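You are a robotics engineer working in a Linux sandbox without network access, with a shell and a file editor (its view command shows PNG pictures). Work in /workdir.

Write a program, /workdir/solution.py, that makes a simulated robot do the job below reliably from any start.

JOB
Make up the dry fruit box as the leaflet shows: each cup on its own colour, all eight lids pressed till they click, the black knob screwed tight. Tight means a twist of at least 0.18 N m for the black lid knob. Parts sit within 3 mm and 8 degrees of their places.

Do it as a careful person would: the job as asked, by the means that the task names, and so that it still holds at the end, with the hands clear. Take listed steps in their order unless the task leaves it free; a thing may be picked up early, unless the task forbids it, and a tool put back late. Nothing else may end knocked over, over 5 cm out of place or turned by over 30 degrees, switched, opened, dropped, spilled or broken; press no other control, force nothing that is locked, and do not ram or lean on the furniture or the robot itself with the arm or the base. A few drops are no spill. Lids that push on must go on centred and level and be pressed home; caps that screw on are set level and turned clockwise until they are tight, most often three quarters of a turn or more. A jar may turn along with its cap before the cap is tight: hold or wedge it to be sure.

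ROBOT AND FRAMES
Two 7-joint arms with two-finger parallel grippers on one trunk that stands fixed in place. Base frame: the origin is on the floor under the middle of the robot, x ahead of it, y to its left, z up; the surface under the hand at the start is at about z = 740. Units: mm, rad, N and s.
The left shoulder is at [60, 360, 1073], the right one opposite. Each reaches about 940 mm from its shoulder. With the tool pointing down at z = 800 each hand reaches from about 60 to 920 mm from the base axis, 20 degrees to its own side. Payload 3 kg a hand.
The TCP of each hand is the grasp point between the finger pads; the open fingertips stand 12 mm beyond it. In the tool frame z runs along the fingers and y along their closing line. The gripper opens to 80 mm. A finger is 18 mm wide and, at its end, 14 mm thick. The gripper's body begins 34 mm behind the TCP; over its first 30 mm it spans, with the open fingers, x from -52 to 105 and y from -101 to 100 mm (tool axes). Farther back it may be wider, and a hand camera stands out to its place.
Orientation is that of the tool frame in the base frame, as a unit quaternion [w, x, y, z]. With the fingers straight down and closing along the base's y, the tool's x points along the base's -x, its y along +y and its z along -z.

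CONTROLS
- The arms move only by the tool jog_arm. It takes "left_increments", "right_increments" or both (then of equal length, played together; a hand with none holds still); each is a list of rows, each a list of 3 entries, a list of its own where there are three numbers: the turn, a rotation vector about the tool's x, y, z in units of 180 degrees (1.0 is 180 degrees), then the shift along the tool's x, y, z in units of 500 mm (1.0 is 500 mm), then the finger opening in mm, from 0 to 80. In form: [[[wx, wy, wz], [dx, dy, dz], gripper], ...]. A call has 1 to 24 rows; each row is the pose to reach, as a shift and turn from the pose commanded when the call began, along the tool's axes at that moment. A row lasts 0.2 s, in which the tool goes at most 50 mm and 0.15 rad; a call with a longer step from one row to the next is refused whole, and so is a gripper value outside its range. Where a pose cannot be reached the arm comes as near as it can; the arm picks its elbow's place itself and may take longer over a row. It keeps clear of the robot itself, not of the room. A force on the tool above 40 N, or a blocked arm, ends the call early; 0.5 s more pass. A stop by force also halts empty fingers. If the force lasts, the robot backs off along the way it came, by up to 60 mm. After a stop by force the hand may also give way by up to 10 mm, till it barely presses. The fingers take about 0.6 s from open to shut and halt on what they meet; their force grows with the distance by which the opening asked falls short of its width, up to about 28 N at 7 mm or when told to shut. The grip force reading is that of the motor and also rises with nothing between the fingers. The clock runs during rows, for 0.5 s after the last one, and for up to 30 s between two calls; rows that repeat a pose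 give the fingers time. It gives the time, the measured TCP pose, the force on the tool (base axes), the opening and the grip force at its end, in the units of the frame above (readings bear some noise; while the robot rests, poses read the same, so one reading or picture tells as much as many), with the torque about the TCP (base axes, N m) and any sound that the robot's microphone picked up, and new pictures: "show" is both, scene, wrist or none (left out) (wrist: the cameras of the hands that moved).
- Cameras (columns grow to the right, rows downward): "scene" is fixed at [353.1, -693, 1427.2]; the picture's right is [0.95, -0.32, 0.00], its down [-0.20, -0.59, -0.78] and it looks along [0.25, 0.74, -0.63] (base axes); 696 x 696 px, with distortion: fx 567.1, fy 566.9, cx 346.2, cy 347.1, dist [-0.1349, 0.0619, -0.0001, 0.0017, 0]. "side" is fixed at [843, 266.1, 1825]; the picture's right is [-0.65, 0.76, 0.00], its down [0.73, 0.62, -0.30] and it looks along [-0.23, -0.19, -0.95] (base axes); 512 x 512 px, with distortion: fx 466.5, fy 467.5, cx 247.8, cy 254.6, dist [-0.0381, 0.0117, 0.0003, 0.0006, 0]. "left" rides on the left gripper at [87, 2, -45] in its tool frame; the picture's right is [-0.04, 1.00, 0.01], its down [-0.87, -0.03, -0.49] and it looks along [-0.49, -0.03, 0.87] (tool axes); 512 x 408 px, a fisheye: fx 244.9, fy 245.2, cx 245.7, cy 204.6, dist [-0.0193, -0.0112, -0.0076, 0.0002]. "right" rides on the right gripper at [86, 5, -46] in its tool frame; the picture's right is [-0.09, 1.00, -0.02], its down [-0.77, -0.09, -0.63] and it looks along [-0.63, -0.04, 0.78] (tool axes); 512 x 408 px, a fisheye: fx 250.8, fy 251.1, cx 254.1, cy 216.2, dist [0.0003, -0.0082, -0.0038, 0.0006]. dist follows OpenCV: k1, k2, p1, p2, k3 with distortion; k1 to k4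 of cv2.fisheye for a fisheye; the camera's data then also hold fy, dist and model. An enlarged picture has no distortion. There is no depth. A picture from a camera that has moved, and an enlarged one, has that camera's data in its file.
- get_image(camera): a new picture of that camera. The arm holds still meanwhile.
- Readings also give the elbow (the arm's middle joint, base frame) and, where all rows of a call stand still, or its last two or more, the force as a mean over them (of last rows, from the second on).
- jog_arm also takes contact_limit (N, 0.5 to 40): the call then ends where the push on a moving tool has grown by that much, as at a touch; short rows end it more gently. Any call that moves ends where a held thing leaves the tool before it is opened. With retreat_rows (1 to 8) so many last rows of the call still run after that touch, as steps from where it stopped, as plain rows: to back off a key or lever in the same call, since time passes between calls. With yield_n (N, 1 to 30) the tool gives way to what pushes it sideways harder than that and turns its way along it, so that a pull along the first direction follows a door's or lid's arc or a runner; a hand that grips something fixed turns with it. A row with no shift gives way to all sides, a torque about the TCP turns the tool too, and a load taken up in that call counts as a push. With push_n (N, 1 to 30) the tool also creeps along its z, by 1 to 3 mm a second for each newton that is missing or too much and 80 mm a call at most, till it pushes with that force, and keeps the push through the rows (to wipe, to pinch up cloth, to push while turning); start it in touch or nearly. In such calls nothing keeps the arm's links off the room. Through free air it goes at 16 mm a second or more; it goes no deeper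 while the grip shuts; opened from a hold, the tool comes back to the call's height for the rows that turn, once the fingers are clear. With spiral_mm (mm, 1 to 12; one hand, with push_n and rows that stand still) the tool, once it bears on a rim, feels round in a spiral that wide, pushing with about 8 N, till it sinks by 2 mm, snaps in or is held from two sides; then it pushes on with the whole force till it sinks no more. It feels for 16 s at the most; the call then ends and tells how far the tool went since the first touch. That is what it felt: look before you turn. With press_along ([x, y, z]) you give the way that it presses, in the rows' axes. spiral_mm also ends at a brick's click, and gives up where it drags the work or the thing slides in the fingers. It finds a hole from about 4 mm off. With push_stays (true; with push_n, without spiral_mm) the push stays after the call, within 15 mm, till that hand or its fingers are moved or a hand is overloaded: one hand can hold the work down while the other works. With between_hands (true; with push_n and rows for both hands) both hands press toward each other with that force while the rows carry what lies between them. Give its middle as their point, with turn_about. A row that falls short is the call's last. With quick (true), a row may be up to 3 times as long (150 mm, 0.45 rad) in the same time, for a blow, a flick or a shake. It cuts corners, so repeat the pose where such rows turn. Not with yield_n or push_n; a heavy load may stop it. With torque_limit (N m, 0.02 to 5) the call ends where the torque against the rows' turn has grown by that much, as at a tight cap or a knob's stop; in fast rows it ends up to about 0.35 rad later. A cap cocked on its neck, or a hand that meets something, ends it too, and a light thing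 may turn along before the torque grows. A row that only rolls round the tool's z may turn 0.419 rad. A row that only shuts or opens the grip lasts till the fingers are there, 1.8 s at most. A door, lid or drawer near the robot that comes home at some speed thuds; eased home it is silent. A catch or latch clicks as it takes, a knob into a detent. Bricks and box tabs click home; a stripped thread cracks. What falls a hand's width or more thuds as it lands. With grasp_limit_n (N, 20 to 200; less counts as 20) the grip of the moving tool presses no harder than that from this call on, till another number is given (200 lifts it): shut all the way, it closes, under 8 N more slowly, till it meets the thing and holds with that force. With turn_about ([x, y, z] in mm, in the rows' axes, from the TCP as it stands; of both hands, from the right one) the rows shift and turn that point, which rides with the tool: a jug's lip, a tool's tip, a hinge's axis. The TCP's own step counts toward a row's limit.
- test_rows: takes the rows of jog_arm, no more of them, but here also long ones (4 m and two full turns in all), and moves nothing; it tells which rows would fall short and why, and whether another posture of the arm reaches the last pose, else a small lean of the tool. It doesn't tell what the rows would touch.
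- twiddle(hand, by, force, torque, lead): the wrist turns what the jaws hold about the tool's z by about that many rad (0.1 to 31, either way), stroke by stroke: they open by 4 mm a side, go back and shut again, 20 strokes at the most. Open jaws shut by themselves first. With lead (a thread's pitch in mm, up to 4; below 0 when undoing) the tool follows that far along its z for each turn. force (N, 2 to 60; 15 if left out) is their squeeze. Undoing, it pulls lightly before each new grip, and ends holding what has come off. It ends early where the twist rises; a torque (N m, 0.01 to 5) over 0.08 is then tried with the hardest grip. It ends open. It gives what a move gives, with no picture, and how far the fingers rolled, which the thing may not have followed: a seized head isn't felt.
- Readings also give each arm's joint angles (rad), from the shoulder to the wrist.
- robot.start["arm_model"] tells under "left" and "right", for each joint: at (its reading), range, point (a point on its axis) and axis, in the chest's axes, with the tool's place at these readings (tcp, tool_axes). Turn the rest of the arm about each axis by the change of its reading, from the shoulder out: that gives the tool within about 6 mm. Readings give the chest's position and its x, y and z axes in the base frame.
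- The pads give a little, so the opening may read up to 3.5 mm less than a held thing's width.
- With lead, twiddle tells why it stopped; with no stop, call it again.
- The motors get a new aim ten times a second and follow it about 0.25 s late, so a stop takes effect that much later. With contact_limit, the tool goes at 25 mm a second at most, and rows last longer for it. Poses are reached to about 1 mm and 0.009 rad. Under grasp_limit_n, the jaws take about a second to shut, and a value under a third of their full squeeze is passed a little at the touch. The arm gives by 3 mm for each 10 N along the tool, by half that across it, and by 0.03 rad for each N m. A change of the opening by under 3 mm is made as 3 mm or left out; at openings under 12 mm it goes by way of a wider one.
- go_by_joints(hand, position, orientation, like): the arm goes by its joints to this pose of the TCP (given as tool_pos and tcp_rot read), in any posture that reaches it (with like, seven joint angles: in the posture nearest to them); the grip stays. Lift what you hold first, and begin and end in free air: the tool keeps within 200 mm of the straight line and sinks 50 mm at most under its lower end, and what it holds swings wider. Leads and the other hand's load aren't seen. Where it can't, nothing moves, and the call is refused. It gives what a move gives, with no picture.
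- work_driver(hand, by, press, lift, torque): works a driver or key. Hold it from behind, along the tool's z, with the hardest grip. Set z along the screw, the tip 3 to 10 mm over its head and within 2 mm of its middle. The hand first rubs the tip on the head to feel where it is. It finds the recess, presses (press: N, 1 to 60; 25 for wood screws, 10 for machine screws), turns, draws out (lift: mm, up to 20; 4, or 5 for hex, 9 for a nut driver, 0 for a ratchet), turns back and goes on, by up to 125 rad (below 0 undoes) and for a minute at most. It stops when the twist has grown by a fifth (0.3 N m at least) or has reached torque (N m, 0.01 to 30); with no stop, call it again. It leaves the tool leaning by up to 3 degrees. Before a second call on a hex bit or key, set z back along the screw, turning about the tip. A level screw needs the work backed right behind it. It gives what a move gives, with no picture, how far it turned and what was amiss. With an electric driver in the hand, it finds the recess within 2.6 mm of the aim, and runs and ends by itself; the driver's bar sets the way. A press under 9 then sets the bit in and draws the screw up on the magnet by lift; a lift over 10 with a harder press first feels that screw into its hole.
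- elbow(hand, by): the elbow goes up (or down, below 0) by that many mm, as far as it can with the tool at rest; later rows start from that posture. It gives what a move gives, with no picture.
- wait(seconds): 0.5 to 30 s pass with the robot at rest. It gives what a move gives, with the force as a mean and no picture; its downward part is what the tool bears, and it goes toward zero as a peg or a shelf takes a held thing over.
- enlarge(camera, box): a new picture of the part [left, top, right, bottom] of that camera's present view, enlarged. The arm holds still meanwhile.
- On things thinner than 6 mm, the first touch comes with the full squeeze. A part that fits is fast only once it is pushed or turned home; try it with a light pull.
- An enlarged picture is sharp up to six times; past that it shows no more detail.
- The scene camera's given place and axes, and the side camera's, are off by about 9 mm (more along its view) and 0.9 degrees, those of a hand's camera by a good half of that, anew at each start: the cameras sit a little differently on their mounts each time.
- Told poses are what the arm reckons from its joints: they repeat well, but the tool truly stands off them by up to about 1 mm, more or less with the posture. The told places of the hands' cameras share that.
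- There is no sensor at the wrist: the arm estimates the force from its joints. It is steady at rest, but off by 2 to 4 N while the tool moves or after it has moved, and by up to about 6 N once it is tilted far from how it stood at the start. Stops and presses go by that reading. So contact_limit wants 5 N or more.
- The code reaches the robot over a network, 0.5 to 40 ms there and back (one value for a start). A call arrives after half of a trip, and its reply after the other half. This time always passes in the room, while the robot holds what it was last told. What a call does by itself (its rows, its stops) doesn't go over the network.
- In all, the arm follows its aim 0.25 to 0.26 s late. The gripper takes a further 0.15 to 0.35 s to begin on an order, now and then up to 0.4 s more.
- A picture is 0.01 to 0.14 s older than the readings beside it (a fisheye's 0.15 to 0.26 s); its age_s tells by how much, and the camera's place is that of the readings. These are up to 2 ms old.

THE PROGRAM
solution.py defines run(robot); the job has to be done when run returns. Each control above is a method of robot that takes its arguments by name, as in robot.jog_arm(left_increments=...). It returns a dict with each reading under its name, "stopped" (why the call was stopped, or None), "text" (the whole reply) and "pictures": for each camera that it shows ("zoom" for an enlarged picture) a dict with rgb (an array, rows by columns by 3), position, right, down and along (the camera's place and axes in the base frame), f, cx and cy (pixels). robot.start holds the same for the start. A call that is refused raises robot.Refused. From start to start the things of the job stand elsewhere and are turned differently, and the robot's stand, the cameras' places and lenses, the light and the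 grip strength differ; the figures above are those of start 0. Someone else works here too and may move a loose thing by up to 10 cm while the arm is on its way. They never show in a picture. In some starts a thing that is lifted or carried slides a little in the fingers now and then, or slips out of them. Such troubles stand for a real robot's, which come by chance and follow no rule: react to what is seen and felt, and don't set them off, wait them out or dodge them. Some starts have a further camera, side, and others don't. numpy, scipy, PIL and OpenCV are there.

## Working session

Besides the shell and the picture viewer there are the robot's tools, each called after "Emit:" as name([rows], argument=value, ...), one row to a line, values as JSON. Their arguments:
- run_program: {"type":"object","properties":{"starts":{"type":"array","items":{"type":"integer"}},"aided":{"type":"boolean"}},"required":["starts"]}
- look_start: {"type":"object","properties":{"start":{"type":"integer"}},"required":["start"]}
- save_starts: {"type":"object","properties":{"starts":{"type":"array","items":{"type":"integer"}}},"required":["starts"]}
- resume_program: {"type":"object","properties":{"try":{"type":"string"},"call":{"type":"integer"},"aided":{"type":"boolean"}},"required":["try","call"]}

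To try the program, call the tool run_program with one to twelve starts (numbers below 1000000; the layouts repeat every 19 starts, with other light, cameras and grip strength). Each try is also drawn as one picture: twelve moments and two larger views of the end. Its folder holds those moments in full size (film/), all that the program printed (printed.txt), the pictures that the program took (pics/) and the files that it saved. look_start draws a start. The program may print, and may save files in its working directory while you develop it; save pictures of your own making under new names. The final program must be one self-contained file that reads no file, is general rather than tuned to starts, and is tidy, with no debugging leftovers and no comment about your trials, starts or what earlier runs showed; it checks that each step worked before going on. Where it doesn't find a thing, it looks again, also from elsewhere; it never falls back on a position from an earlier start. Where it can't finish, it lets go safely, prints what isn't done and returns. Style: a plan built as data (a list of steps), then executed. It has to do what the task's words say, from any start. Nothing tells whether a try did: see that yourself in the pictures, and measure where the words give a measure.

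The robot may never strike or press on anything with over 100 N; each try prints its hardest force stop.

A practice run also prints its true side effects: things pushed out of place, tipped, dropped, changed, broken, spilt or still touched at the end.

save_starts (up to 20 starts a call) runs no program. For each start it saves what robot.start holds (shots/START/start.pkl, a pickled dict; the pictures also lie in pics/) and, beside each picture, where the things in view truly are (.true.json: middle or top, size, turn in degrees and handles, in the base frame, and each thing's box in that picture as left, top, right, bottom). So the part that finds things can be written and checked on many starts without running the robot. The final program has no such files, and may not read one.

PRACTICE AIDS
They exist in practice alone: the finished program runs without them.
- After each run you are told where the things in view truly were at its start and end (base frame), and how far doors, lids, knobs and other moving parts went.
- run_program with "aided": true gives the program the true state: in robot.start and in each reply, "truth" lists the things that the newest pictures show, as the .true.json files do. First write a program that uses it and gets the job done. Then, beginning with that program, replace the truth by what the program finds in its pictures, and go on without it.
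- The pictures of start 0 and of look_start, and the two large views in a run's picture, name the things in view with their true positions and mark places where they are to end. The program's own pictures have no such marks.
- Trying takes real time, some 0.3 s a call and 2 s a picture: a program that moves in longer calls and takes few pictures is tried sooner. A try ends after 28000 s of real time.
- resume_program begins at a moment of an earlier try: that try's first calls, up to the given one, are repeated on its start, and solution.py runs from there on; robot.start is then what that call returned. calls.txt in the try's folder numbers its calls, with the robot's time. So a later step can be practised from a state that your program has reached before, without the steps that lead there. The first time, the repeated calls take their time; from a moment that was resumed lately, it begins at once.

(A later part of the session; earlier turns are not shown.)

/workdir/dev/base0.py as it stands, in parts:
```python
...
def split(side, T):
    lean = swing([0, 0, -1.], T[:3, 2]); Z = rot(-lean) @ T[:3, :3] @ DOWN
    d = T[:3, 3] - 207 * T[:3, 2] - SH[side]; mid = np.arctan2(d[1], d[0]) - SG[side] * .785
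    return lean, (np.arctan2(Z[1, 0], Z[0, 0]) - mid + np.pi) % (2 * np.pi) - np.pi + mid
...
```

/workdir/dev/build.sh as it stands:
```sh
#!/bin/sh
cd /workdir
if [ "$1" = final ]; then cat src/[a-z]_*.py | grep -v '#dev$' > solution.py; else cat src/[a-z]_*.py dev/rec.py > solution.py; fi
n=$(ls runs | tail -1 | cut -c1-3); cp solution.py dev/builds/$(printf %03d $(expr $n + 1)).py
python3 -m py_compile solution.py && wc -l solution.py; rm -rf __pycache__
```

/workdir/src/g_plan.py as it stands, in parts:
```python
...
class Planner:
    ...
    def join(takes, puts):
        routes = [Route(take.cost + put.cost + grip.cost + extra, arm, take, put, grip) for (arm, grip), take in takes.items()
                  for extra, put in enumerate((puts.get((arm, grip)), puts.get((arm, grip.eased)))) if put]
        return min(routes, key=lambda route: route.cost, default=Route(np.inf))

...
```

```bash
cd /workdir; for P in runs/028_*/printed.txt runs/029_*/printed.txt; do grep -H -B4 -A4 "^[a-z].*: .*out of reach" $P | grep -v "ex \|TROUBLE" | cut -c6-19,31-260; done; cat src/b_arm.py; python3 - <<'EOF'
import difflib
def L(r):
    o=[];p=0
    for l in open(f'/workdir/runs/{r}/calls.txt'):
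        w=l.split(); o.append((w[3],round(float(w[1])-p,1),w[0])); p=float(w[1])
    return o
a,b=L('026_start2006'),L('029_start2006')
for op,i,j,k,l in difflib.SequenceMatcher(None,[x[0] for x in a],[x[0] for x in b],autojunk=False).get_opcodes():
    if op!='equal': print(op,a[i:j],b[k:l])
    else: print([(x[2],x[1],y[1]) for x,y in zip(a[i:j],b[k:l]) if abs(x[1]-y[1])>1.2])
EOF
```

```text
028_start2013/-STEP lid of the green cup
028_start2013/-route left 6.1 final gaps 151.8 5.9 0.42 0 0
028_start2013/-  #339 587.3 r [329.2, -539.6, 1098.7] F [-2.5, 0.3, -2.1] Tz 0.22 w 80.1 0.1  
028_start2013/-  #340 589.9 l [287.8, 481.7, 860.7] F [0.5, 1.3, 1.5] Tz 0.23 w 80.1 0.1  ["left hand out of reach, approached as far as the arm can: row 8 (row 8: the arm would meet the robot's body; short by 30.0 mm and 0.035 rad)"]
028_start2013/:lid of the green cup: the left hand did not get to where it was sent: out of reach
028_start2013/-  #341 591.2 l [287.7, 482.2, 860.5] F [0.5, 1.3, 1.3] Tz 0.25 w 80.1 0.0  
028_start2013/-  #342 592.4 l [287.6, 487.8, 900.8] F [0.0, 2.4, 0.1] Tz 0.31 w 80.1 0.0  
028_start2013/-route left 4.9 final gaps 146.9 6.1 -0.33 0 0
028_start2017/-STEP blue cup
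028_start2017/-route left 1.2 final gaps 33.9 5.5 0 0 0
028_start2017/-  #106 189.8 r [329.9, -539.8, 1100.1] F [-0.1, 0.7, 0.0] Tz 0.1 w 80.1 0.0  
028_start2017/-  #107 192.9 l [367.0, 479.1, 874.2] F [1.0, 0.3, -0.5] Tz -0.11 w 80.1 0.0  ["left hand out of reach, approached as far as the arm can: row 11 (row 11: the arm would meet the robot's body; short by 14.0 mm and 0.07 rad)"]
028_start2017/:blue cup: the left hand did not get to where it was sent: out of reach
028_start2017/-  #108 194.2 l [366.8, 479.3, 874.3] F [0.9, 0.2, -0.5] Tz -0.11 w 80.1 0.0  
028_start2017/-  #109 195.3 l [366.6, 479.3, 915.0] F [-0.1, 0.0, 1.7] Tz -0.16 w 80.1 0.0  
028_start2017/-route left 1.5 final gaps 34.7 5.5 0 0 0
029_start2017/-  #128 203.5 r [567.0, 116.6, 844.5] F [-1.7, -0.6, 0.2] Tz 0.04 w 79.8 0.1  
029_start2017/-  #129 enlarge
029_start2017/-  #130 210.1 r [329.8, -540.2, 1099.7] F [0.0, 0.3, 0.4] Tz 0.01 w 79.8 0.1  
029_start2017/-  #131 212.6 l [361.0, 486.0, 904.5] F [0.8, 0.7, 0.3] Tz 0.01 w 80.1 0.1  ["left hand out of reach, approached as far as the arm can: row 10 (row 10: the arm would meet the robot's body; short by 20.0 mm and 0.105 rad)"]
029_start2017/:blue cup: the left hand did not get to where it was sent: out of reach
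029_start2017/-  #132 213.9 l [360.9, 486.0, 904.5] F [0.9, 0.9, 0.3] Tz 0.02 w 80.1 0.1  
029_start2017/-  #133 215.1 l [360.4, 486.0, 945.3] F [1.5, -0.1, 0.6] Tz -0.12 w 80.1 0.1  
029_start2017/-  #134 225.1 l [371.1, 469.7, 847.2] F [0.6, 0.3, 0.7] Tz 0.06 w 80.1 0.0  ["left hand out of reach, approached as far as the arm can: row 12 (row 12: the arm would meet the robot's body; short by 10.0 mm and 0.122 rad)"]
029_start2017/:blue cup: the left hand did not get to where it was sent: out of reach
029_start2017/-  #135 226.4 l [371.1, 469.7, 847.2] F [0.5, 0.4, 0.7] Tz 0.04 w 80.1 0.0  
029_start2017/-  #136 227.6 l [371.0, 469.7, 887.6] F [-0.5, 1.3, 0.8] Tz -0.11 w 80.1 0.1  
029_start2017/-  #137 238.1 l [370.9, 468.4, 841.4] F [-1.2, 1.1, 0.6] Tz 0.0 w 80.1 0.1  
029_start2017/-  #138 enlarge
# ---------------------------------------------------------------- the arms

WIDE = 80.          # full finger opening
TIP = 12.           # fingertips beyond the TCP
MAX_ROWS = 24


@lru_cache(maxsize=64)
def hand_points(opening):
    """Points on the fingers, and on the hand's body, camera and wrist, in the tool frame."""
    fingers = [(x * (9 + up / 30), side * (opening / 2 + y * (14 + .28 * up)), TIP - up)
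               for up in range(0, 46, 4) for x in (-1, 0, 1) for y in (0, .5, 1) for side in (-1, 1)]
    profile = (-52, -45), (-40, -39), (-27, -34), (-10, -34), (8, -34), (24, -34), (34, -42)
    body = [(x, y, z) for x, z in profile for y in range(-102, 103, 17)]
    camera = [(x, y, z) for x, z in ((66, -36), (85, -32), (106, -34)) for y in (-20, 0, 20)]
    wrist = [radius * heading(turns(12)) - UP * back for radius, back in ((55, 110), (60, 160), (80, 215))]
    return np.array(fingers), np.vstack([body, camera, *wrist])


class Arm:
    """One arm: its readings, what it can reach, and moves to poses in the base frame."""

    def __init__(self, robot, side):
        self.robot, self.side = robot, side
        self.sign = 1 if side == "left" else -1
        start = robot.start
        model = start["arm_model"][side]
        shoulder, elbow, wrist = np.array(model["point"])[[0, 3, 4]]
        hand, along = model["tcp"] - wrist, np.array(model["axis"][6])
        self.shoulder = shoulder + start["chest position"]
        self.upper, self.fore = norm(elbow - shoulder), norm(wrist - elbow)
        self.drop, self.crank = abs(hand @ along), norm(np.cross(hand, along))
        self.roll_range = model["range"][6]
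        self.opening = WIDE
        self.clicks = 0
        self.read(start)
        self.aim = self.T
        self.lens = start["pictures"][side]
        self.mount = np.linalg.inv(self.T) @ told_pose(self.lens)
        self.mount_error = np.eye(4)

    def read(self, reply):
        w, x, y, z = reply[f"{self.side}_tcp_rot"]
        self.T = pose(reply[f"{self.side}_tool_pos"], Rotation.from_quat([x, y, z, w]).as_matrix())
        self.width = reply[f"{self.side}_gripper_width"]
        self.squeeze = reply[f"{self.side}_grip_force"]
        self.torque = np.array(reply[f"{self.side}_torque"])
        self.roll = reply[f"{self.side}_joint angles"][6]
        self.clicks += bool(re.search("heard:.*(snap|click)", reply["text"]))
        return reply

    def posture(self, T):
        """Distance from shoulder to wrist, and the last joint's angle, with the elbow up."""
        along = T[:3, 2]
        back = T[:3, 3] - self.drop * along - self.shoulder
        forearm = back
        for _ in range(3):
            out = unit(forearm - (forearm @ along) * along)
            wrist = back - self.crank * out
            span, line = norm(wrist), unit(wrist)
            dip = np.arccos(np.clip((span ** 2 + self.fore ** 2 - self.upper ** 2) / (2 * span * self.fore), -1, 1)) + .21
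            forearm = line * np.cos(dip) - unit(UP - line[2] * line) * np.sin(dip)
        middle = np.mean(self.roll_range)
        return span, middle + wrap(self.sign * np.arctan2(-out @ T[:3, 1], -out @ T[:3, 0]) - middle)

    def strain(self, T):
        """How awkward a pose is: 0 when easy, infinite when out of reach."""
        span, roll = self.posture(T)
        slack = self.upper + self.fore - span
        spare = min(roll - self.roll_range[0], self.roll_range[1] - roll)
        if slack < 16 or span < 225 or spare < .3:
            return np.inf
        folded = max(0, 1 - span / 300) * (4 + 12 * max(0, np.cos(roll)))
        return max(0, 1 - slack / 45) ** 2 * 3 + folded + max(0, 1 - spare / 1.2) ** 2

    def lean_and_yaw(self, T):
        """The tool's lean, and its yaw counted the way that the last joint can turn."""
        lean = swing(-UP, T[:3, 2])
        level = rot(-lean) @ T[:3, :3] @ FINGERS_DOWN
        x, y, _ = T[:3, 3] - self.drop * T[:3, 2] - self.shoulder
        near = np.arctan2(y, x) + self.sign * self.posture(T)[1]
        return lean, near + wrap(np.arctan2(level[1, 0], level[0, 0]) - near)

    def between(self, A, B, step, turn):
        (lean_a, yaw_a), (lean_b, yaw_b) = self.lean_and_yaw(A), self.lean_and_yaw(B)
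        way = B[:3, 3] - A[:3, 3]
        count = 1 + int(max(norm(way) / step, (norm(lean_b - lean_a) + abs(yaw_b - yaw_a)) / turn))
        return [pose(A[:3, 3] + t * way, rot(lean_a + t * (lean_b - lean_a)) @ tool_axes(yaw_a + t * (yaw_b - yaw_a)))
                for t in np.arange(1, count + 1) / count]

    def play(self, poses, **options):
        """Runs the poses as rows; stops with the first call that ends early."""
        for first in range(0, len(poses), MAX_ROWS):
            chunk = poses[first:first + MAX_ROWS]
            steps = [np.linalg.inv(self.aim) @ T for T in chunk]
            rows = [[(rotvec(D[:3, :3]) / np.pi).tolist(), (D[:3, 3] / 500).tolist(), self.opening] for D in steps]
            reply = self.read(self.robot.jog_arm(**{f"{self.side}_increments": rows}, **options))
            self.aim = chunk[-1]
            if reply["stopped"] or "out of reach" in reply["text"] or "push_n" in options:
                self.aim = pose(self.T[:3, 3], self.aim[:3, :3])
            self.resync(reply)
            if reply["stopped"] or "out of reach" in reply["text"]:
                break
        return reply

    def resync(self, reply):
        """Rows count from the commanded pose; where that is in doubt, the measured one stands in for it."""
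        miss = np.linalg.inv(self.aim) @ self.T
        if "the measured one" in reply["text"] or norm(rotvec(miss[:3, :3])) > .02:
            self.aim = self.T
        elif norm(miss[:3, 3]) > 1.5:
            self.aim = pose(self.T[:3, 3], self.aim[:3, :3])

    def move(self, *goals, opening=None, step=45., turn=.14, rest=0, **options):
        if opening is not None:
            self.opening = float(np.clip(opening, 0, WIDE))
        poses = [T for A, B in zip((self.aim,) + goals, goals) for T in self.between(A, B, step, turn)]
        return self.play(poses + poses[-1:] * rest, **options)

    def turn(self, angle, **options):
        """Rolls the hand clockwise, as seen from above; gives the twist that it then reads."""
        self.move(self.aim @ pose(0, rot(UP * angle)), turn=.2, **options)
        return self.torque[2]

    def wind_back(self, angle):
        """Rolls the hand back till it has room to turn clockwise by the angle."""
        room = abs(self.roll - self.roll_range[self.sign < 0]) - .4
        if room < angle:
            self.turn(room - angle)

    def twiddle(self, **options):
        reply = self.read(self.robot.twiddle(hand=self.side, **options))
        self.aim, self.opening = self.T, min(self.width, WIDE)
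        return reply

    def park(self):
        home = pose([330, 540 * self.sign, 1100], tool_axes(0))
        if norm(home[:3, 3] - self.T[:3, 3]) > 10:
            self.move(at_height(self.T, max(self.T[2, 3], 960)), home)

    def camera(self):
        return self.T @ self.mount @ self.mount_error

    def look(self, centre=None, radius=None):
        """A picture from the hand: all of it, or enlarged round a ball in the room."""
        if centre is None:
            return View(self.robot.get_image(camera=self.side)["pictures"][self.side], self)
        whole = View(self.lens, self, self.T @ self.mount)
        rows, columns = whole.rgb.shape[:2]
        angle = np.arcsin(min(radius / norm(centre - whole.T[:3, 3]), 1))
        half = np.clip(whole.focal[0] * angle, 42, 135)
        u, v = np.clip(whole.project(centre), half, [columns - half, rows - half])
        box = [int(u - half), int(v - half), int(u + half), int(v + half)]
        return View(self.robot.enlarge(camera=self.side, box=box)["pictures"]["zoom"], self)


[('20', 2.2, 5.0), ('22', 5.0, 2.0), ('26', 2.9, 4.6), ('28', 4.5, 1.9), ('80', 17.7, 1.3)]
delete [('jog_arm', 1.3, '82'), ('jog_arm', 1.1, '83')] []
[]
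delete [('jog_arm', 5.1, '86')] []
[('87', 4.2, 2.3)]
insert [] [('jog_arm', 1.4, '94'), ('jog_arm', 1.7, '95'), ('jog_arm', 2.2, '96'), ('jog_arm', 2.9, '97'), ('jog_arm', 2.8, '98'), ('jog_arm', 1.3, '99'), ('jog_arm', 1.6, '100'), ('enlarge', 0.0, '101'), ('jog_arm', 3.3, '102'), ('enlarge', 0.0, '103'), ('jog_arm', 1.7, '104')]
[('100', 2.9, 1.3), ('101', 2.8, 1.2), ('102', 1.4, 4.1), ('103', 1.5, 3.7), ('130', 2.9, 1.2)]
insert [] [('jog_arm', 1.3, '139'), ('jog_arm', 1.1, '140'), ('jog_arm', 4.2, '141'), ('enlarge', 0.0, '142'), ('jog_arm', 6.8, '143'), ('enlarge', 0.0, '144'), ('jog_arm', 1.7, '145'), ('jog_arm', 1.3, '146'), ('jog_arm', 1.9, '147'), ('jog_arm', 1.2, '148'), ('jog_arm', 3.1, '149')]
[]
insert [] [('jog_arm', 1.3, '152'), ('jog_arm', 2.5, '153')]
[('192', 6.0, 1.4)]
delete [('jog_arm', 1.3, '194'), ('jog_arm', 1.1, '195')] []
[]
insert [] [('jog_arm', 1.3, '227'), ('jog_arm', 2.5, '228')]
[]
delete [('jog_arm', 1.3, '261')] []
[('272', 4.5, 3.3)]
insert [] [('enlarge', 0.0, '369'), ('jog_arm', 1.6, '370'), ('jog_arm', 1.5, '371')]
[('381', 77.3, 68.0)]
insert [] [('twiddle', 47.8, '405')]
[('390', 0.7, 2.3), ('391', 2.5, 0.7)]
```

```bash
cd /workdir; printf 'def run(robot):\n    print([l for l in robot.start["text"].split("\\n") if not l.startswith(("chest",)) and "joint" not in l and "elbow" not in l])\n' > solution.py
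```

```text
(no output)
```

Emit:
resume_program(try="026_start2006", call=80)

```text
start 2006: the program ran to its end; ended at 160 s after 0 calls; force stops 0; side effects: df red is still touched; picture: runs/030_start2006/film.png
truly, at the start (base frame, mm): red cashew cup middle [731.0, -198.0, 763.0], turned 175.0 degrees; blue almond cup middle [551.0, 75.0, 763.0], turned -55.0 degrees; yellow raisin cup middle [690.0, 137.0, 763.0], turned 79.0 degrees; purple pistachio cup middle [766.0, 107.0, 763.0], turned -69.0 degrees; orange cardamom cup middle [555.0, -296.0, 763.0], turned 55.0 degrees; green melon seed cup middle [585.0, 234.0, 763.0], turned 114.0 degrees; white date cup middle [523.0, -190.0, 763.0], turned 3.0 degrees; brass knob collar middle [527.0, -84.0, 752.0], turned 95.0 degrees; small clear cup lid middle [595.0, -399.0, 758.0], turned 144.0 degrees; small clear cup lid middle [555.0, -15.0, 758.0], turned 125.0 degrees; small clear cup lid middle [555.0, 320.0, 758.0], turned 66.0 degrees; small clear cup lid middle [690.0, -375.0, 758.0], turned 151.0 degrees; small clear cup lid middle [592.0, 142.0, 758.0], turned -122.0 degrees; small clear cup lid middle [787.0, -360.0, 758.0], turned 47.0 degrees; small clear cup lid middle [679.0, -255.0, 758.0], turned -117.0 degrees; large window lid middle [750.0, 262.0, 762.0], turned 116.0 degrees
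truly, at the end (base frame, mm): red cashew cup middle [712.0, -24.0, 766.0], turned 107.0 degrees; blue almond cup middle [551.0, 75.0, 763.0], turned -55.0 degrees; yellow raisin cup middle [690.0, 137.0, 763.0], turned 79.0 degrees; purple pistachio cup middle [766.0, 107.0, 763.0], turned -69.0 degrees; orange cardamom cup middle [555.0, -296.0, 763.0], turned 55.0 degrees; green melon seed cup middle [585.0, 234.0, 763.0], turned 114.0 degrees; white date cup middle [523.0, -190.0, 763.0], turned 3.0 degrees; brass knob collar middle [527.0, -84.0, 752.0], turned 95.0 degrees; small clear cup lid middle [595.0, -399.0, 758.0], turned 144.0 degrees; small clear cup lid middle [555.0, -15.0, 758.0], turned 125.0 degrees; small clear cup lid middle [555.0, 320.0, 758.0], turned 66.0 degrees; small clear cup lid middle [690.0, -375.0, 758.0], turned 151.0 degrees; small clear cup lid middle [592.0, 142.0, 758.0], turned -122.0 degrees; small clear cup lid middle [787.0, -360.0, 758.0], turned 47.0 degrees; small clear cup lid middle [679.0, -255.0, 758.0], turned -117.0 degrees; large window lid middle [750.0, 262.0, 762.0], turned 116.0 degrees
['t: 160.2', 'left_tool_pos: [329.8, 539.7, 1100.8]', 'left_tcp_rot: [0.002, 0.002, 1.0, -0.001]', 'left_wrist_force: [0.4, -0.5, -0.6]', 'left_mean force: [0.51, -1.0, 0.02]', 'left_torque: [0.0, 0.05, -0.14]', 'left_gripper_width: 80.0', 'left_grip_force: 0.0', 'right_tool_pos: [714.8, -24.6, 776.4]', 'right_tcp_rot: [0.003, 0.003, 1.0, 0.001]', 'right_wrist_force: [-5.3, -0.8, 3.7]', 'right_mean force: [-0.31, -0.44, 5.38]', 'right_torque: [-0.03, -0.06, 0.0]', 'right_gripper_width: 53.0', 'right_grip_force: 35.1', 'the right tool went since the first touch: [0.4, 3.7, -0.1]']
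```

```bash
cd /workdir; python3 - <<'EOF'
def L(r):
    o=[];p=0
    for l in open(f'/workdir/runs/{r}/calls.txt'):
        w=l.split(); o.append((w[3],round(float(w[1])-p,1),w[0])); p=float(w[1])
    return o
a=L('026_start2006')
print(' '.join(f"{n}:{d}" if k=='jog_arm' else ('T%s'%d if k=='twiddle' else '|') for k,d,n in a[325:]))
EOF
grep -h "above 40\|force on the tool\|blocked" runs/0[12]*/printed.txt | cut -c1-260 | tail -8; grep -c "" runs/026_start2006/calls.txt; ls runs/026_start2006
```

```text
326:4.8 327:3.7 | 329:1.5 330:1.5 331:2.0 332:1.3 333:3.1 | | 336:1.6 337:0.9 338:2.1 339:1.4 340:2.9 341:3.2 342:1.5 343:1.3 | 345:4.7 346:4.2 | 348:1.6 349:1.4 350:1.9 351:1.2 352:2.9 | | | 356:1.4 357:0.9 358:3.4 359:1.7 360:1.3 361:1.5 | | 364:3.4 | 366:1.8 367:1.5 368:2.0 369:1.3 370:4.1 | | | 374:2.0 375:1.3 376:1.0 377:2.1 378:1.7 379:3.3 T60.8 T77.3 382:1.4 383:0.7 384:0.7 385:0.7 386:0.8 387:0.7 388:0.7 389:0.8 390:0.7 391:2.5 392:0.7 393:0.8 394:0.8 395:2.4 396:1.3 397:1.3 | 399:5.0
399
calls.txt
film
film.png
pics
printed.txt
solution.py
```

Emit:
resume_program(try="026_start2006", call=381)

```text
start 2006: the program ran to its end; ended at 755 s after 0 calls; force stops 0; side effects: none; picture: runs/031_start2006/film.png
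truly, at the start (base frame, mm): red cashew cup middle [731.0, -198.0, 763.0], turned 175.0 degrees; blue almond cup middle [551.0, 75.0, 763.0], turned -55.0 degrees; yellow raisin cup middle [690.0, 137.0, 763.0], turned 79.0 degrees; purple pistachio cup middle [766.0, 107.0, 763.0], turned -69.0 degrees; orange cardamom cup middle [555.0, -296.0, 763.0], turned 55.0 degrees; green melon seed cup middle [585.0, 234.0, 763.0], turned 114.0 degrees; white date cup middle [523.0, -190.0, 763.0], turned 3.0 degrees; brass knob collar middle [527.0, -84.0, 752.0], turned 95.0 degrees; small clear cup lid middle [595.0, -399.0, 758.0], turned 144.0 degrees; small clear cup lid middle [555.0, -15.0, 758.0], turned 125.0 degrees; small clear cup lid middle [555.0, 320.0, 758.0], turned 66.0 degrees; small clear cup lid middle [690.0, -375.0, 758.0], turned 151.0 degrees; small clear cup lid middle [592.0, 142.0, 758.0], turned -122.0 degrees; small clear cup lid middle [787.0, -360.0, 758.0], turned 47.0 degrees; small clear cup lid middle [679.0, -255.0, 758.0], turned -117.0 degrees; large window lid middle [750.0, 262.0, 762.0], turned 116.0 degrees
truly, at the end (base frame, mm): red cashew cup middle [718.0, -26.0, 766.0], turned 106.0 degrees; blue almond cup middle [779.0, -31.0, 766.0], turned -53.0 degrees; yellow raisin cup middle [744.0, -81.0, 766.0], turned 26.0 degrees; purple pistachio cup middle [683.0, -76.0, 766.0], turned -66.0 degrees; orange cardamom cup middle [657.0, -21.0, 766.0], turned 37.0 degrees; green melon seed cup middle [692.0, 29.0, 766.0], turned 49.0 degrees; white date cup middle [753.0, 24.0, 766.0], turned 82.0 degrees; brass knob collar middle [527.0, -84.0, 752.0], turned 95.0 degrees; small clear cup lid middle [691.0, 29.0,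 791.0], turned 120.0 degrees; small clear cup lid middle [718.0, -26.0, 789.0], turned 127.0 degrees; small clear cup lid middle [555.0, 320.0, 758.0], turned 66.0 degrees; small clear cup lid middle [657.0, -21.0, 789.0], turned 150.0 degrees; small clear cup lid middle [779.0, -31.0, 789.0], turned -118.0 degrees; small clear cup lid middle [683.0, -76.0, 789.0], turned 75.0 degrees; small clear cup lid middle [744.0, -81.0, 789.0], turned -159.0 degrees; large window lid middle [719.0, -26.0, 815.0], turned -106.0 degrees
['t: 755.1', 'left_tool_pos: [336.1, 534.4, 1118.3]', 'left_tcp_rot: [-0.006, 0.0, 1.0, 0.007]', 'left_wrist_force: [0.2, 1.7, 0.2]', 'left_mean force: [0.15, 1.74, 0.11]', 'left_torque: [-0.14, -0.04, -0.1]', 'left_gripper_width: 79.5', 'left_grip_force: 0.0', 'right_tool_pos: [718.8, -26.9, 834.2]', 'right_tcp_rot: [-0.004, 0.382, 0.924, 0.006]', 'right_wrist_force: [0.4, 0.0, 0.2]', 'right_mean force: [0.37, 0.03, 0.2]', 'right_torque: [0.05, 0.15, -0.07]', 'right_gripper_width: 16.5', 'right_grip_force: 0.0', 'fingers rolled: 10.996', 'strokes: 9']
```

```bash
cd /workdir; python3 - <<'EOF'
def L(r):
    o=[];p=0
    for l in open(f'/workdir/runs/{r}/calls.txt'):
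        w=l.split(); o.append((w[3],round(float(w[1])-p,1),w[0])); p=float(w[1])
    return o
a=L('026_start2006')
print(' '.join(f"{n}:{d}" if k=='jog_arm' else '|' for k,d,n in a[:325]).replace('| |','\n'))
EOF
grep -h "'push_n': 28" runs/02[89]*2006/printed.txt | cut -c1-170 | head -8
```

```text
1:2.8 2:3.1 | 4:2.6 | 6:4.0 | 8:1.8 | 10:4.6 | 12:4.1 | 14:2.3 | 16:5.4 17:1.7 18:3.6 | 20:2.2 | 22:5.0 | 24:2.4 | 26:2.9 | 28:4.5 | 30:3.8 
 | 34:2.3 | 36:6.5 37:4.9 | 39:3.8 | 41:6.7 42:1.3 | 44:1.6 | 46:3.4 | 48:3.3 | 50:3.4 | 52:2.5 | 54:4.0 55:3.5 | 57:1.5 | 59:3.3 | 61:3.3 | 63:3.4 | 65:2.5 | 67:5.0 | 69:1.6 70:1.6 71:1.9 72:1.1 73:3.0 
 76:1.3 77:2.5 78:2.1 79:1.7 80:17.7 81:2.0 82:1.3 83:1.1 
 86:5.1 87:4.2 | 89:1.7 90:1.3 91:2.1 92:1.4 93:2.5 
 | 97:1.4 98:1.7 99:2.4 100:2.9 101:2.8 102:1.4 103:1.5 | 105:5.7 106:4.3 | 108:2.4 109:1.3 110:1.9 111:1.1 112:3.0 
 115:1.2 116:2.5 117:2.4 118:1.5 119:1.3 120:1.4 
 123:7.2 124:3.9 | 126:1.7 127:1.3 128:2.0 129:1.1 130:2.9 
 133:1.3 134:2.5 135:2.3 136:2.0 137:1.4 138:1.2 
 141:5.5 142:4.8 | 144:2.4 145:1.3 146:2.0 147:1.9 148:3.6 
 | 152:1.4 153:1.5 154:2.1 155:3.0 156:2.5 157:1.4 158:1.3 | 160:2.7 | 162:1.7 163:1.3 164:2.3 165:1.4 166:2.5 
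 | 170:1.4 171:1.5 172:2.4 173:2.9 174:2.8 175:1.4 176:1.5 | 178:6.9 179:4.3 | 181:2.2 182:2.1 183:1.9 184:1.3 185:2.6 
 188:1.3 189:2.5 190:1.7 191:1.7 192:6.0 193:1.9 194:1.3 195:1.1 
 198:8.2 199:3.1 | 201:1.7 202:1.4 203:1.9 204:1.1 205:3.2 
 208:1.3 209:2.5 210:2.7 211:1.5 212:1.4 213:1.1 
 216:3.2 | 218:1.7 219:1.3 220:1.9 221:1.2 222:3.3 
 | 226:1.4 227:1.5 228:2.1 229:3.0 230:2.9 231:1.3 232:1.5 | 234:2.8 | 236:1.6 237:1.3 238:2.0 239:1.1 240:3.6 
 | 244:1.3 245:1.6 246:2.3 247:2.9 248:2.8 249:1.5 250:1.5 | 252:4.3 | 254:1.7 255:1.3 256:1.9 257:1.3 258:3.6 
 261:1.3 262:2.5 263:1.9 264:1.6 265:2.9 266:1.9 267:1.5 268:1.1 
 271:7.9 272:4.5 | 274:1.7 275:1.3 276:2.1 277:1.2 278:3.1 
 281:1.2 282:2.6 283:2.3 284:1.5 285:2.1 286:1.1 
 289:3.5 | 291:1.7 292:1.3 293:1.9 294:1.4 295:3.5 
 | 299:1.3 300:1.6 301:1.9 302:2.9 303:2.6 304:1.3 305:1.4 | 307:4.8 308:3.2 | 310:1.6 311:1.4 312:1.9 313:1.1 314:4.9 
 | 318:1.3 319:1.8 320:1.9 321:2.9 322:2.9 323:1.3 324:1.3 |
  #120 231.7 r [712.4, -27.1, 798.2] F [-7.2, -3.5, 28.0] Tz 0.07 w 12.5 30.4 {'push_n': 28} ['heard: snap']
  #177 339.0 r [777.3, -24.7, 801.4] F [-4.0, -3.0, 27.1] Tz -0.12 w 12.5 33.8 {'push_n': 28} ['heard: snap']
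  #195 364.3 r [742.0, -75.4, 798.1] F [-5.5, -1.4, 27.4] Tz -0.02 w 12.5 30.9 {'push_n': 28} ['heard: snap']
  #251 473.7 r [679.2, -71.6, 798.2] F [-8.1, -2.5, 26.6] Tz 0.02 w 12.8 28.5 {'push_n': 28} ['heard: snap']
  #269 500.6 r [655.6, -15.6, 798.3] F [-9.2, -2.4, 28.1] Tz -0.06 w 12.8 29.4 {'push_n': 28} ['heard: snap']
  #323 586.5 l [753.2, 25.3, 798.5] F [-7.3, 6.4, 27.5] Tz -0.01 w 12.5 28.3 {'push_n': 28} ['heard: snap']
  #342 620.0 r [695.3, 32.5, 798.3] F [-8.6, -4.4, 27.3] Tz -0.01 w 12.5 26.3 {'push_n': 28} ['heard: snap']
  #361 653.8 l [717.4, -23.3, 821.8] F [-1.5, 6.3, 24.8] Tz -0.03 w 9.5 38.9 {'push_n': 28} ['heard: snap']
```

```bash
cd /workdir; dev/build.sh
```

```text
1694 solution.py
```

Emit:
run_program(starts=[30004,30007,30026,30045])

```text
start 30004: the program ran to its end; ended at 851 s after 462 calls; force stops 0; side effects: none; picture: runs/032_start30004/film.png
truly, at the start (base frame, mm): red cashew cup middle [717.0, -178.0, 762.0], turned 136.0 degrees; blue almond cup middle [371.0, 467.0, 762.0], turned -99.0 degrees; yellow raisin cup middle [511.0, -274.0, 762.0], turned 118.0 degrees; purple pistachio cup middle [440.0, -146.0, 762.0], turned 69.0 degrees; orange cardamom cup middle [582.0, -145.0, 762.0], turned 152.0 degrees; green melon seed cup middle [417.0, 43.0, 762.0], turned -49.0 degrees; white date cup middle [653.0, -136.0, 762.0], turned -91.0 degrees; brass knob collar middle [434.0, -314.0, 746.0], turned 88.0 degrees; small clear cup lid middle [602.0, 278.0, 757.0], turned -1.0 degrees; small clear cup lid middle [530.0, 271.0, 757.0], turned -121.0 degrees; small clear cup lid middle [601.0, -235.0, 757.0], turned -46.0 degrees; small clear cup lid middle [394.0, 339.0, 757.0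], turned 37.0 degrees; small clear cup lid middle [443.0, 270.0, 757.0], turned 109.0 degrees; small clear cup lid middle [426.0, 198.0, 757.0], turned -10.0 degrees; small clear cup lid middle [620.0, -26.0, 757.0], turned -34.0 degrees; large window lid middle [546.0, 423.0, 761.0], turned 157.0 degrees
truly, at the end (base frame, mm): red cashew cup middle [574.0, 115.0, 766.0], turned 141.0 degrees; blue almond cup middle [637.0, 123.0, 766.0], turned 42.0 degrees; yellow raisin cup middle [612.0, 64.0, 766.0], turned 80.0 degrees; purple pistachio cup middle [549.0, 57.0, 766.0], turned 120.0 degrees; orange cardamom cup middle [510.0, 108.0, 766.0], turned 149.0 degrees; green melon seed cup middle [535.0, 167.0, 766.0], turned -101.0 degrees; white date cup middle [598.0, 174.0, 766.0], turned -22.0 degrees; brass knob collar middle [574.0, 116.0, 818.0], turned 172.0 degrees; small clear cup lid middle [549.0, 57.0, 790.0], turned 104.0 degrees; small clear cup lid middle [637.0, 123.0, 790.0], turned -56.0 degrees; small clear cup lid middle [535.0, 167.0, 790.0], turned -58.0 degrees; small clear cup lid middle [598.0, 174.0, 790.0], turned 36.0 degrees; small clear cup lid middle [510.0, 108.0, 790.0], turned 124.0 degrees; small clear cup lid middle [612.0, 64.0, 790.0], turned -4.0 degrees; small clear cup lid middle [574.0, 115.0, 790.0], turned -127.0 degrees; large window lid middle [574.0, 116.0, 815.0], turned 152.0 degrees

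start 30007: the program ran to its end; ended at 970 s after 539 calls; force stops 0; side effects: none; picture: runs/032_start30007/film.png
truly, at the start (base frame, mm): red cashew cup middle [612.0, -334.0, 774.0], turned -6.0 degrees; blue almond cup middle [446.0, -395.0, 774.0], turned -165.0 degrees; yellow raisin cup middle [414.0, -283.0, 774.0], turned 158.0 degrees; purple pistachio cup middle [502.0, -229.0, 774.0], turned 39.0 degrees; orange cardamom cup middle [474.0, -299.0, 774.0], turned -13.0 degrees; green melon seed cup middle [352.0, -437.0, 774.0], turned 28.0 degrees; white date cup middle [528.0, -482.0, 774.0], turned 109.0 degrees; brass knob collar middle [353.0, -191.0, 763.0], turned 29.0 degrees; small clear cup lid middle [663.0, 10.0, 769.0], turned -39.0 degrees; small clear cup lid middle [597.0, 43.0, 769.0], turned 38.0 degrees; small clear cup lid middle [523.0, 285.0, 769.0], turned 12.0 degrees; small clear cup lid middle [497.0, 194.0, 769.0], turned 81.0 degrees; small clear cup lid middle [488.0, 115.0, 769.0], turned 123.0 degrees; small clear cup lid middle [464.0, 9.0, 769.0], turned 51.0 degrees; small clear cup lid middle [323.0, -302.0, 769.0], turned -170.0 degrees; large window lid middle [639.0, 178.0, 773.0], turned 83.0 degrees
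truly, at the end (base frame, mm): red cashew cup middle [581.0, -104.0, 777.0], turned -8.0 degrees; blue almond cup middle [636.0, -119.0, 777.0], turned 174.0 degrees; yellow raisin cup middle [595.0, -159.0, 777.0], turned 101.0 degrees; purple pistachio cup middle [540.0, -144.0, 777.0], turned 129.0 degrees; orange cardamom cup middle [526.0, -90.0, 777.0], turned -77.0 degrees; green melon seed cup middle [566.0, -49.0, 777.0], turned 14.0 degrees; white date cup middle [621.0, -64.0, 777.0], turned 162.0 degrees; brass knob collar middle [581.0, -105.0, 824.0], turned 36.0 degrees; small clear cup lid middle [636.0, -119.0, 799.0], turned -60.0 degrees; small clear cup lid middle [581.0, -104.0, 799.0], turned 122.0 degrees; small clear cup lid middle [566.0, -49.0, 799.0], turned -26.0 degrees; small clear cup lid middle [526.0, -90.0, 799.0], turned 96.0 degrees; small clear cup lid middle [540.0, -144.0, 799.0], turned 131.0 degrees; small clear cup lid middle [595.0, -159.0, 799.0], turned 35.0 degrees; small clear cup lid middle [621.0, -64.0, 799.0], turned -134.0 degrees; large window lid middle [581.0, -104.0, 822.0], turned 80.0 degrees

start 30026: the program ran to its end; ended at 909 s after 516 calls; force stops 0; side effects: none; picture: runs/032_start30026/film.png
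truly, at the start (base frame, mm): red cashew cup middle [612.0, -334.0, 774.0], turned -6.0 degrees; blue almond cup middle [446.0, -395.0, 774.0], turned -165.0 degrees; yellow raisin cup middle [414.0, -283.0, 774.0], turned 158.0 degrees; purple pistachio cup middle [502.0, -229.0, 774.0], turned 39.0 degrees; orange cardamom cup middle [474.0, -299.0, 774.0], turned -13.0 degrees; green melon seed cup middle [352.0, -437.0, 774.0], turned 28.0 degrees; white date cup middle [528.0, -482.0, 774.0], turned 109.0 degrees; brass knob collar middle [353.0, -191.0, 763.0], turned 29.0 degrees; small clear cup lid middle [663.0, 10.0, 769.0], turned -39.0 degrees; small clear cup lid middle [597.0, 43.0, 769.0], turned 38.0 degrees; small clear cup lid middle [523.0, 285.0, 769.0], turned 12.0 degrees; small clear cup lid middle [497.0, 194.0, 769.0], turned 81.0 degrees; small clear cup lid middle [488.0, 115.0, 769.0], turned 123.0 degrees; small clear cup lid middle [464.0, 9.0, 769.0], turned 51.0 degrees; small clear cup lid middle [323.0, -302.0, 769.0], turned -170.0 degrees; large window lid middle [639.0, 178.0, 773.0], turned 83.0 degrees
truly, at the end (base frame, mm): red cashew cup middle [577.0, -98.0, 777.0], turned 0.0 degrees; blue almond cup middle [631.0, -112.0, 777.0], turned -172.0 degrees; yellow raisin cup middle [592.0, -153.0, 777.0], turned 99.0 degrees; purple pistachio cup middle [537.0, -140.0, 777.0], turned 23.0 degrees; orange cardamom cup middle [520.0, -86.0, 777.0], turned -41.0 degrees; green melon seed cup middle [560.0, -44.0, 777.0], turned 14.0 degrees; white date cup middle [616.0, -58.0, 777.0], turned 163.0 degrees; brass knob collar middle [576.0, -99.0, 824.0], turned 36.0 degrees; small clear cup lid middle [577.0, -98.0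, 799.0], turned -58.0 degrees; small clear cup lid middle [631.0, -112.0, 799.0], turned 122.0 degrees; small clear cup lid middle [560.0, -44.0, 799.0], turned -25.0 degrees; small clear cup lid middle [520.0, -86.0, 799.0], turned 99.0 degrees; small clear cup lid middle [537.0, -140.0, 799.0], turned 132.0 degrees; small clear cup lid middle [592.0, -153.0, 799.0], turned 34.0 degrees; small clear cup lid middle [616.0, -58.0, 799.0], turned -134.0 degrees; large window lid middle [576.0, -99.0, 822.0], turned 82.0 degrees

start 30045: the program ran to its end; ended at 888 s after 457 calls; force stops 0; side effects: none; picture: runs/032_start30045/film.png
truly, at the start (base frame, mm): red cashew cup middle [612.0, -334.0, 774.0], turned -6.0 degrees; blue almond cup middle [446.0, -395.0, 774.0], turned -165.0 degrees; yellow raisin cup middle [414.0, -283.0, 774.0], turned 158.0 degrees; purple pistachio cup middle [502.0, -229.0, 774.0], turned 39.0 degrees; orange cardamom cup middle [475.0, -299.0, 774.0], turned -13.0 degrees; green melon seed cup middle [352.0, -437.0, 774.0], turned 28.0 degrees; white date cup middle [529.0, -482.0, 774.0], turned 109.0 degrees; brass knob collar middle [354.0, -191.0, 763.0], turned 29.0 degrees; small clear cup lid middle [663.0, 11.0, 769.0], turned -39.0 degrees; small clear cup lid middle [597.0, 43.0, 769.0], turned 38.0 degrees; small clear cup lid middle [523.0, 285.0, 769.0], turned 12.0 degrees; small clear cup lid middle [497.0, 195.0, 769.0], turned 81.0 degrees; small clear cup lid middle [488.0, 116.0, 769.0], turned 123.0 degrees; small clear cup lid middle [464.0, 10.0, 769.0], turned 51.0 degrees; small clear cup lid middle [323.0, -302.0, 769.0], turned -170.0 degrees; large window lid middle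 [639.0, 178.0, 773.0], turned 83.0 degrees
truly, at the end (base frame, mm): red cashew cup middle [577.0, -98.0, 777.0], turned 0.0 degrees; blue almond cup middle [633.0, -113.0, 777.0], turned 173.0 degrees; yellow raisin cup middle [592.0, -153.0, 777.0], turned 106.0 degrees; purple pistachio cup middle [537.0, -138.0, 777.0], turned 128.0 degrees; orange cardamom cup middle [522.0, -84.0, 777.0], turned -41.0 degrees; green melon seed cup middle [562.0, -43.0, 777.0], turned 15.0 degrees; white date cup middle [617.0, -57.0, 777.0], turned 161.0 degrees; brass knob collar middle [577.0, -98.0, 824.0], turned 36.0 degrees; small clear cup lid middle [577.0, -98.0, 799.0], turned -58.0 degrees; small clear cup lid middle [633.0, -113.0, 799.0], turned -13.0 degrees; small clear cup lid middle [562.0, -43.0, 799.0], turned -24.0 degrees; small clear cup lid middle [522.0, -84.0, 799.0], turned 97.0 degrees; small clear cup lid middle [537.0, -138.0, 799.0], turned 131.0 degrees; small clear cup lid middle [592.0, -153.0, 799.0], turned 36.0 degrees; small clear cup lid middle [617.0, -57.0, 799.0], turned -134.0 degrees; large window lid middle [577.0, -98.0, 822.0], turned 81.0 degrees
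```

```bash
cd /workdir; for d in runs/032_*; do echo "== $d"; grep "^TROUBLE" $d/printed.txt | cut -c1-140; sed -n '/^STEP knob/,$p' $d/printed.txt | grep "^route\|ex knob\|^knob\|^The box\|^Stopped\|^PLACED\|^cpu" | cut -c1-90 | head -24; done
```

```text
== runs/032_start30004
TROUBLE blue cup the left hand did not get to where it was sent: out of reach
TROUBLE window lid it did not come up with the hand
route right 11.5 [ 612. -147.  763.] gaps 28.3 97.4 -1.5707963267948966 0 0
    ex knob  [ 719.9 -401.4  749.5] 90 0.96 [39. 34. 30.] True True True
route left 7.5 [ 612. -124.  746.] gaps 95.5 78.7 1.22 0 0
    ex knob  [ 618.1 -150.4  760.4] 90 0.98 [32. 25. 22.] True True True
route right 0.2 final gaps 103.3 19.6 0 0 0
    ex knob  [ 614.3 -120.4  744.4] 0 0.94 [45. 42. 39.] True True True
route left 0.0 final gaps 85.7 19.6 0 0 0
    ex knob  [ 615.5 -121.3  743.4] 0 0.98 [62. 60. 61.] True True True
knob: twist 0.31 N m
PLACED knob [-0.6 -1.   0.4] 0.75 free 1 1 0.75
The box is made up.
cpu 57
== runs/032_start30007
TROUBLE orange cup the right hand did not get to where it was sent: stopped in row 6 (right hand): the held thing left the tool; the command
route right 3.5 [420. -88. 758.] gaps 5.7 50.4 -0.25 0 0
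    ex knob  [ 692.1 -416.   775.5] 180 0.94 [26. 20. 17.] True True True
route right 17.3 [588. 108. 774.] gaps 5.4 98.0 2.78 0 2.5
    ex knob  [ 692.2 -416.9  775.1] 180 0.94 [28. 20. 16.] True True True
route left 12.7 [608. 128. 774.] gaps 126.6 90.0 1.5707963267948966 0 0
    ex knob  [589.4  93.9 769.2] 81 0.95 [32. 31. 29.] True True True
route left 7.6 [588. 128. 758.] gaps 110.7 102.5 1.0 0 2.5
    ex knob  [588.2  94.5 764.6] 66 0.94 [37. 35. 33.] True True True
route left 5.7 [588. 128. 758.] gaps 110.2 90.2 -0.25 0 0
    ex knob  [587.6  96.6 763.2] 67 0.95 [47. 46. 47.] True True True
route left 0.0 final gaps 90.8 17.7 0 0 0
    ex knob  [587.9 129.1 754.6] 0 0.97 [57. 55. 54.] True True True
knob: twist 0.36 N m
PLACED knob [ 1.  -0.4  0. ] 0.98 free 0 0 0.98
The box is made up.
cpu 91
== runs/032_start30026
TROUBLE window lid it is no longer where it was
TROUBLE knob the right hand did not get to where it was sent: out of reach
TROUBLE knob the right hand did not get to where it was sent: out of reach
TROUBLE knob the right hand did not get to where it was sent: out of reach
TROUBLE knob the right hand did not get to where it was sent: out of reach
TROUBLE knob the right hand did not get to where it was sent: out of reach
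TROUBLE knob the right hand did not get to where it was sent: out of reach
TROUBLE knob the fingers did not close on it
TROUBLE knob the fingers did not close on it
TROUBLE knob the right hand did not get to where it was sent: out of reach
route right 3.5 [420. -88. 759.] gaps 5.6 50.1 -0.25 0 0
    ex knob  [ 690.8 -418.2  775.9] 180 0.94 [29. 26. 24.] True True True
route right 16.3 [ 536. -316.  775.] gaps 5.5 79.9 2.78 0 2.5
    ex knob  [ 690.7 -418.2  775.9] 180 0.94 [32. 29. 28.] True True True
route right 11.9 [ 536. -316.  775.] gaps 89.0 86.0 1.5707963267948966 0 0
    ex knob  [ 546.6 -316.4  761.4] 57 0.95 [38. 34. 36.] True True True
route right 2.3 final gaps 94.7 17.6 0 0 0
knob: the right hand did not get to where it was sent: out of reach
route right 8.3 final gaps 94.7 17.6 0 0 0
knob: the right hand did not get to where it was sent: out of reach
route right 14.3 final gaps 94.7 17.6 0 0 0
knob: the right hand did not get to where it was sent: out of reach
route right 20.2 [ 516. -316.  759.] gaps 96.3 88.7 -0.25 0 0
    ex knob  [ 545.1 -318.2  763.8] 67 0.99 [37. 35. 33.] True True True
route right 20.7 [ 516. -316.  759.] gaps 93.3 98.0 -0.42 0 0
knob: the right hand did not get to where it was sent: out of reach
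route right 23.8 [ 516. -316.  759.] gaps 97.7 98.0 -0.42 0 0
knob: the right hand did not get to where it was sent: out of reach
route right 28.6 [ 516. -316.  759.] gaps 93.3 98.0 -0.42 0 0
knob: the right hand did not get to where it was sent: out of reach
    ex knob  [ 548.  -315.3  761.6] 67 0.96 [45. 42. 44.] True True True
route right 5.2 [ 516. -316.  759.] gaps 92.3 88.7 -0.25 0 0
    ex knob  [ 545.8 -317.2  764.2] 68 0.95 [46. 44. 45.] True True True
knob: the fingers did not close on it
== runs/032_start30045
TROUBLE knob the right hand did not get to where it was sent: out of reach
TROUBLE knob the right hand did not get to where it was sent: out of reach
TROUBLE knob the pictures of it do not agree
TROUBLE knob the right hand did not get to where it was sent: out of reach
TROUBLE knob the right hand did not get to where it was sent: out of reach
TROUBLE knob the right hand did not get to where it was sent: out of reach
TROUBLE knob the right hand did not get to where it was sent: out of reach
TROUBLE knob the fingers did not close on it
TROUBLE knob the fingers did not close on it
route right 16.2 [ 536. -316.  773.] gaps 7.1 80.0 2.78 0 2.5
    ex knob  [ 692.5 -417.8  775.9] 180 1.0 [37. 36. 36.] True True True
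route right 11.9 [ 536. -316.  773.] gaps 89.1 86.2 1.5707963267948966 0 0
    ex knob  [ 551.5 -315.5  764.9] 68 0.94 [49. 47. 52.] True True True
route right 5.2 [ 516. -316.  757.] gaps 96.2 88.9 -0.25 0 0
knob: the right hand did not get to where it was sent: out of reach
route right 11.2 [ 516. -316.  757.] gaps 96.2 88.9 -0.25 0 0
knob: the right hand did not get to where it was sent: out of reach
route right 17.1 [ 516. -316.  757.] gaps 93.7 81.3 0.8 0 0
    ex knob  [ 549.5 -325.9  765.6] 72 0.93 [50. 48. 54.] True True True
route right 9.3 [ 516. -316.  757.] gaps 78.4 98.2 -0.42 0 0
    ex knob  [ 549.2 -315.   762.3] 67 0.97 [55. 54. 59.] True True True
route right 16.8 [ 516. -316.  757.] gaps 94.3 81.3 0.8 0 0
    ex knob  [ 550.2 -312.4  761.3] 60 0.93 [36. 34. 38.] True True True
route right 13.9 [ 516. -316.  757.] gaps 98.8 88.9 -0.25 0 0
    ex knob  [ 549.6 -316.2  763.5] 67 0.93 [50. 48. 52.] True True True
knob: the pictures of it do not agree
route right 16.5 [ 516. -316.  757.] gaps 99.8 98.2 -0.42 0 0
knob: the right hand did not get to where it was sent: out of reach
route right 18.9 [ 516. -316.  757.] gaps 97.2 98.2 -0.42 0 0
knob: the right hand did not get to where it was sent: out of reach
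route right 24.3 [ 516. -316.  757.] gaps 99.8 98.2 -0.42 0 0
knob: the right hand did not get to where it was sent: out of reach
route right 26.7 [ 516. -316.  757.] gaps 97.2 98.2 -0.42 0 0
```

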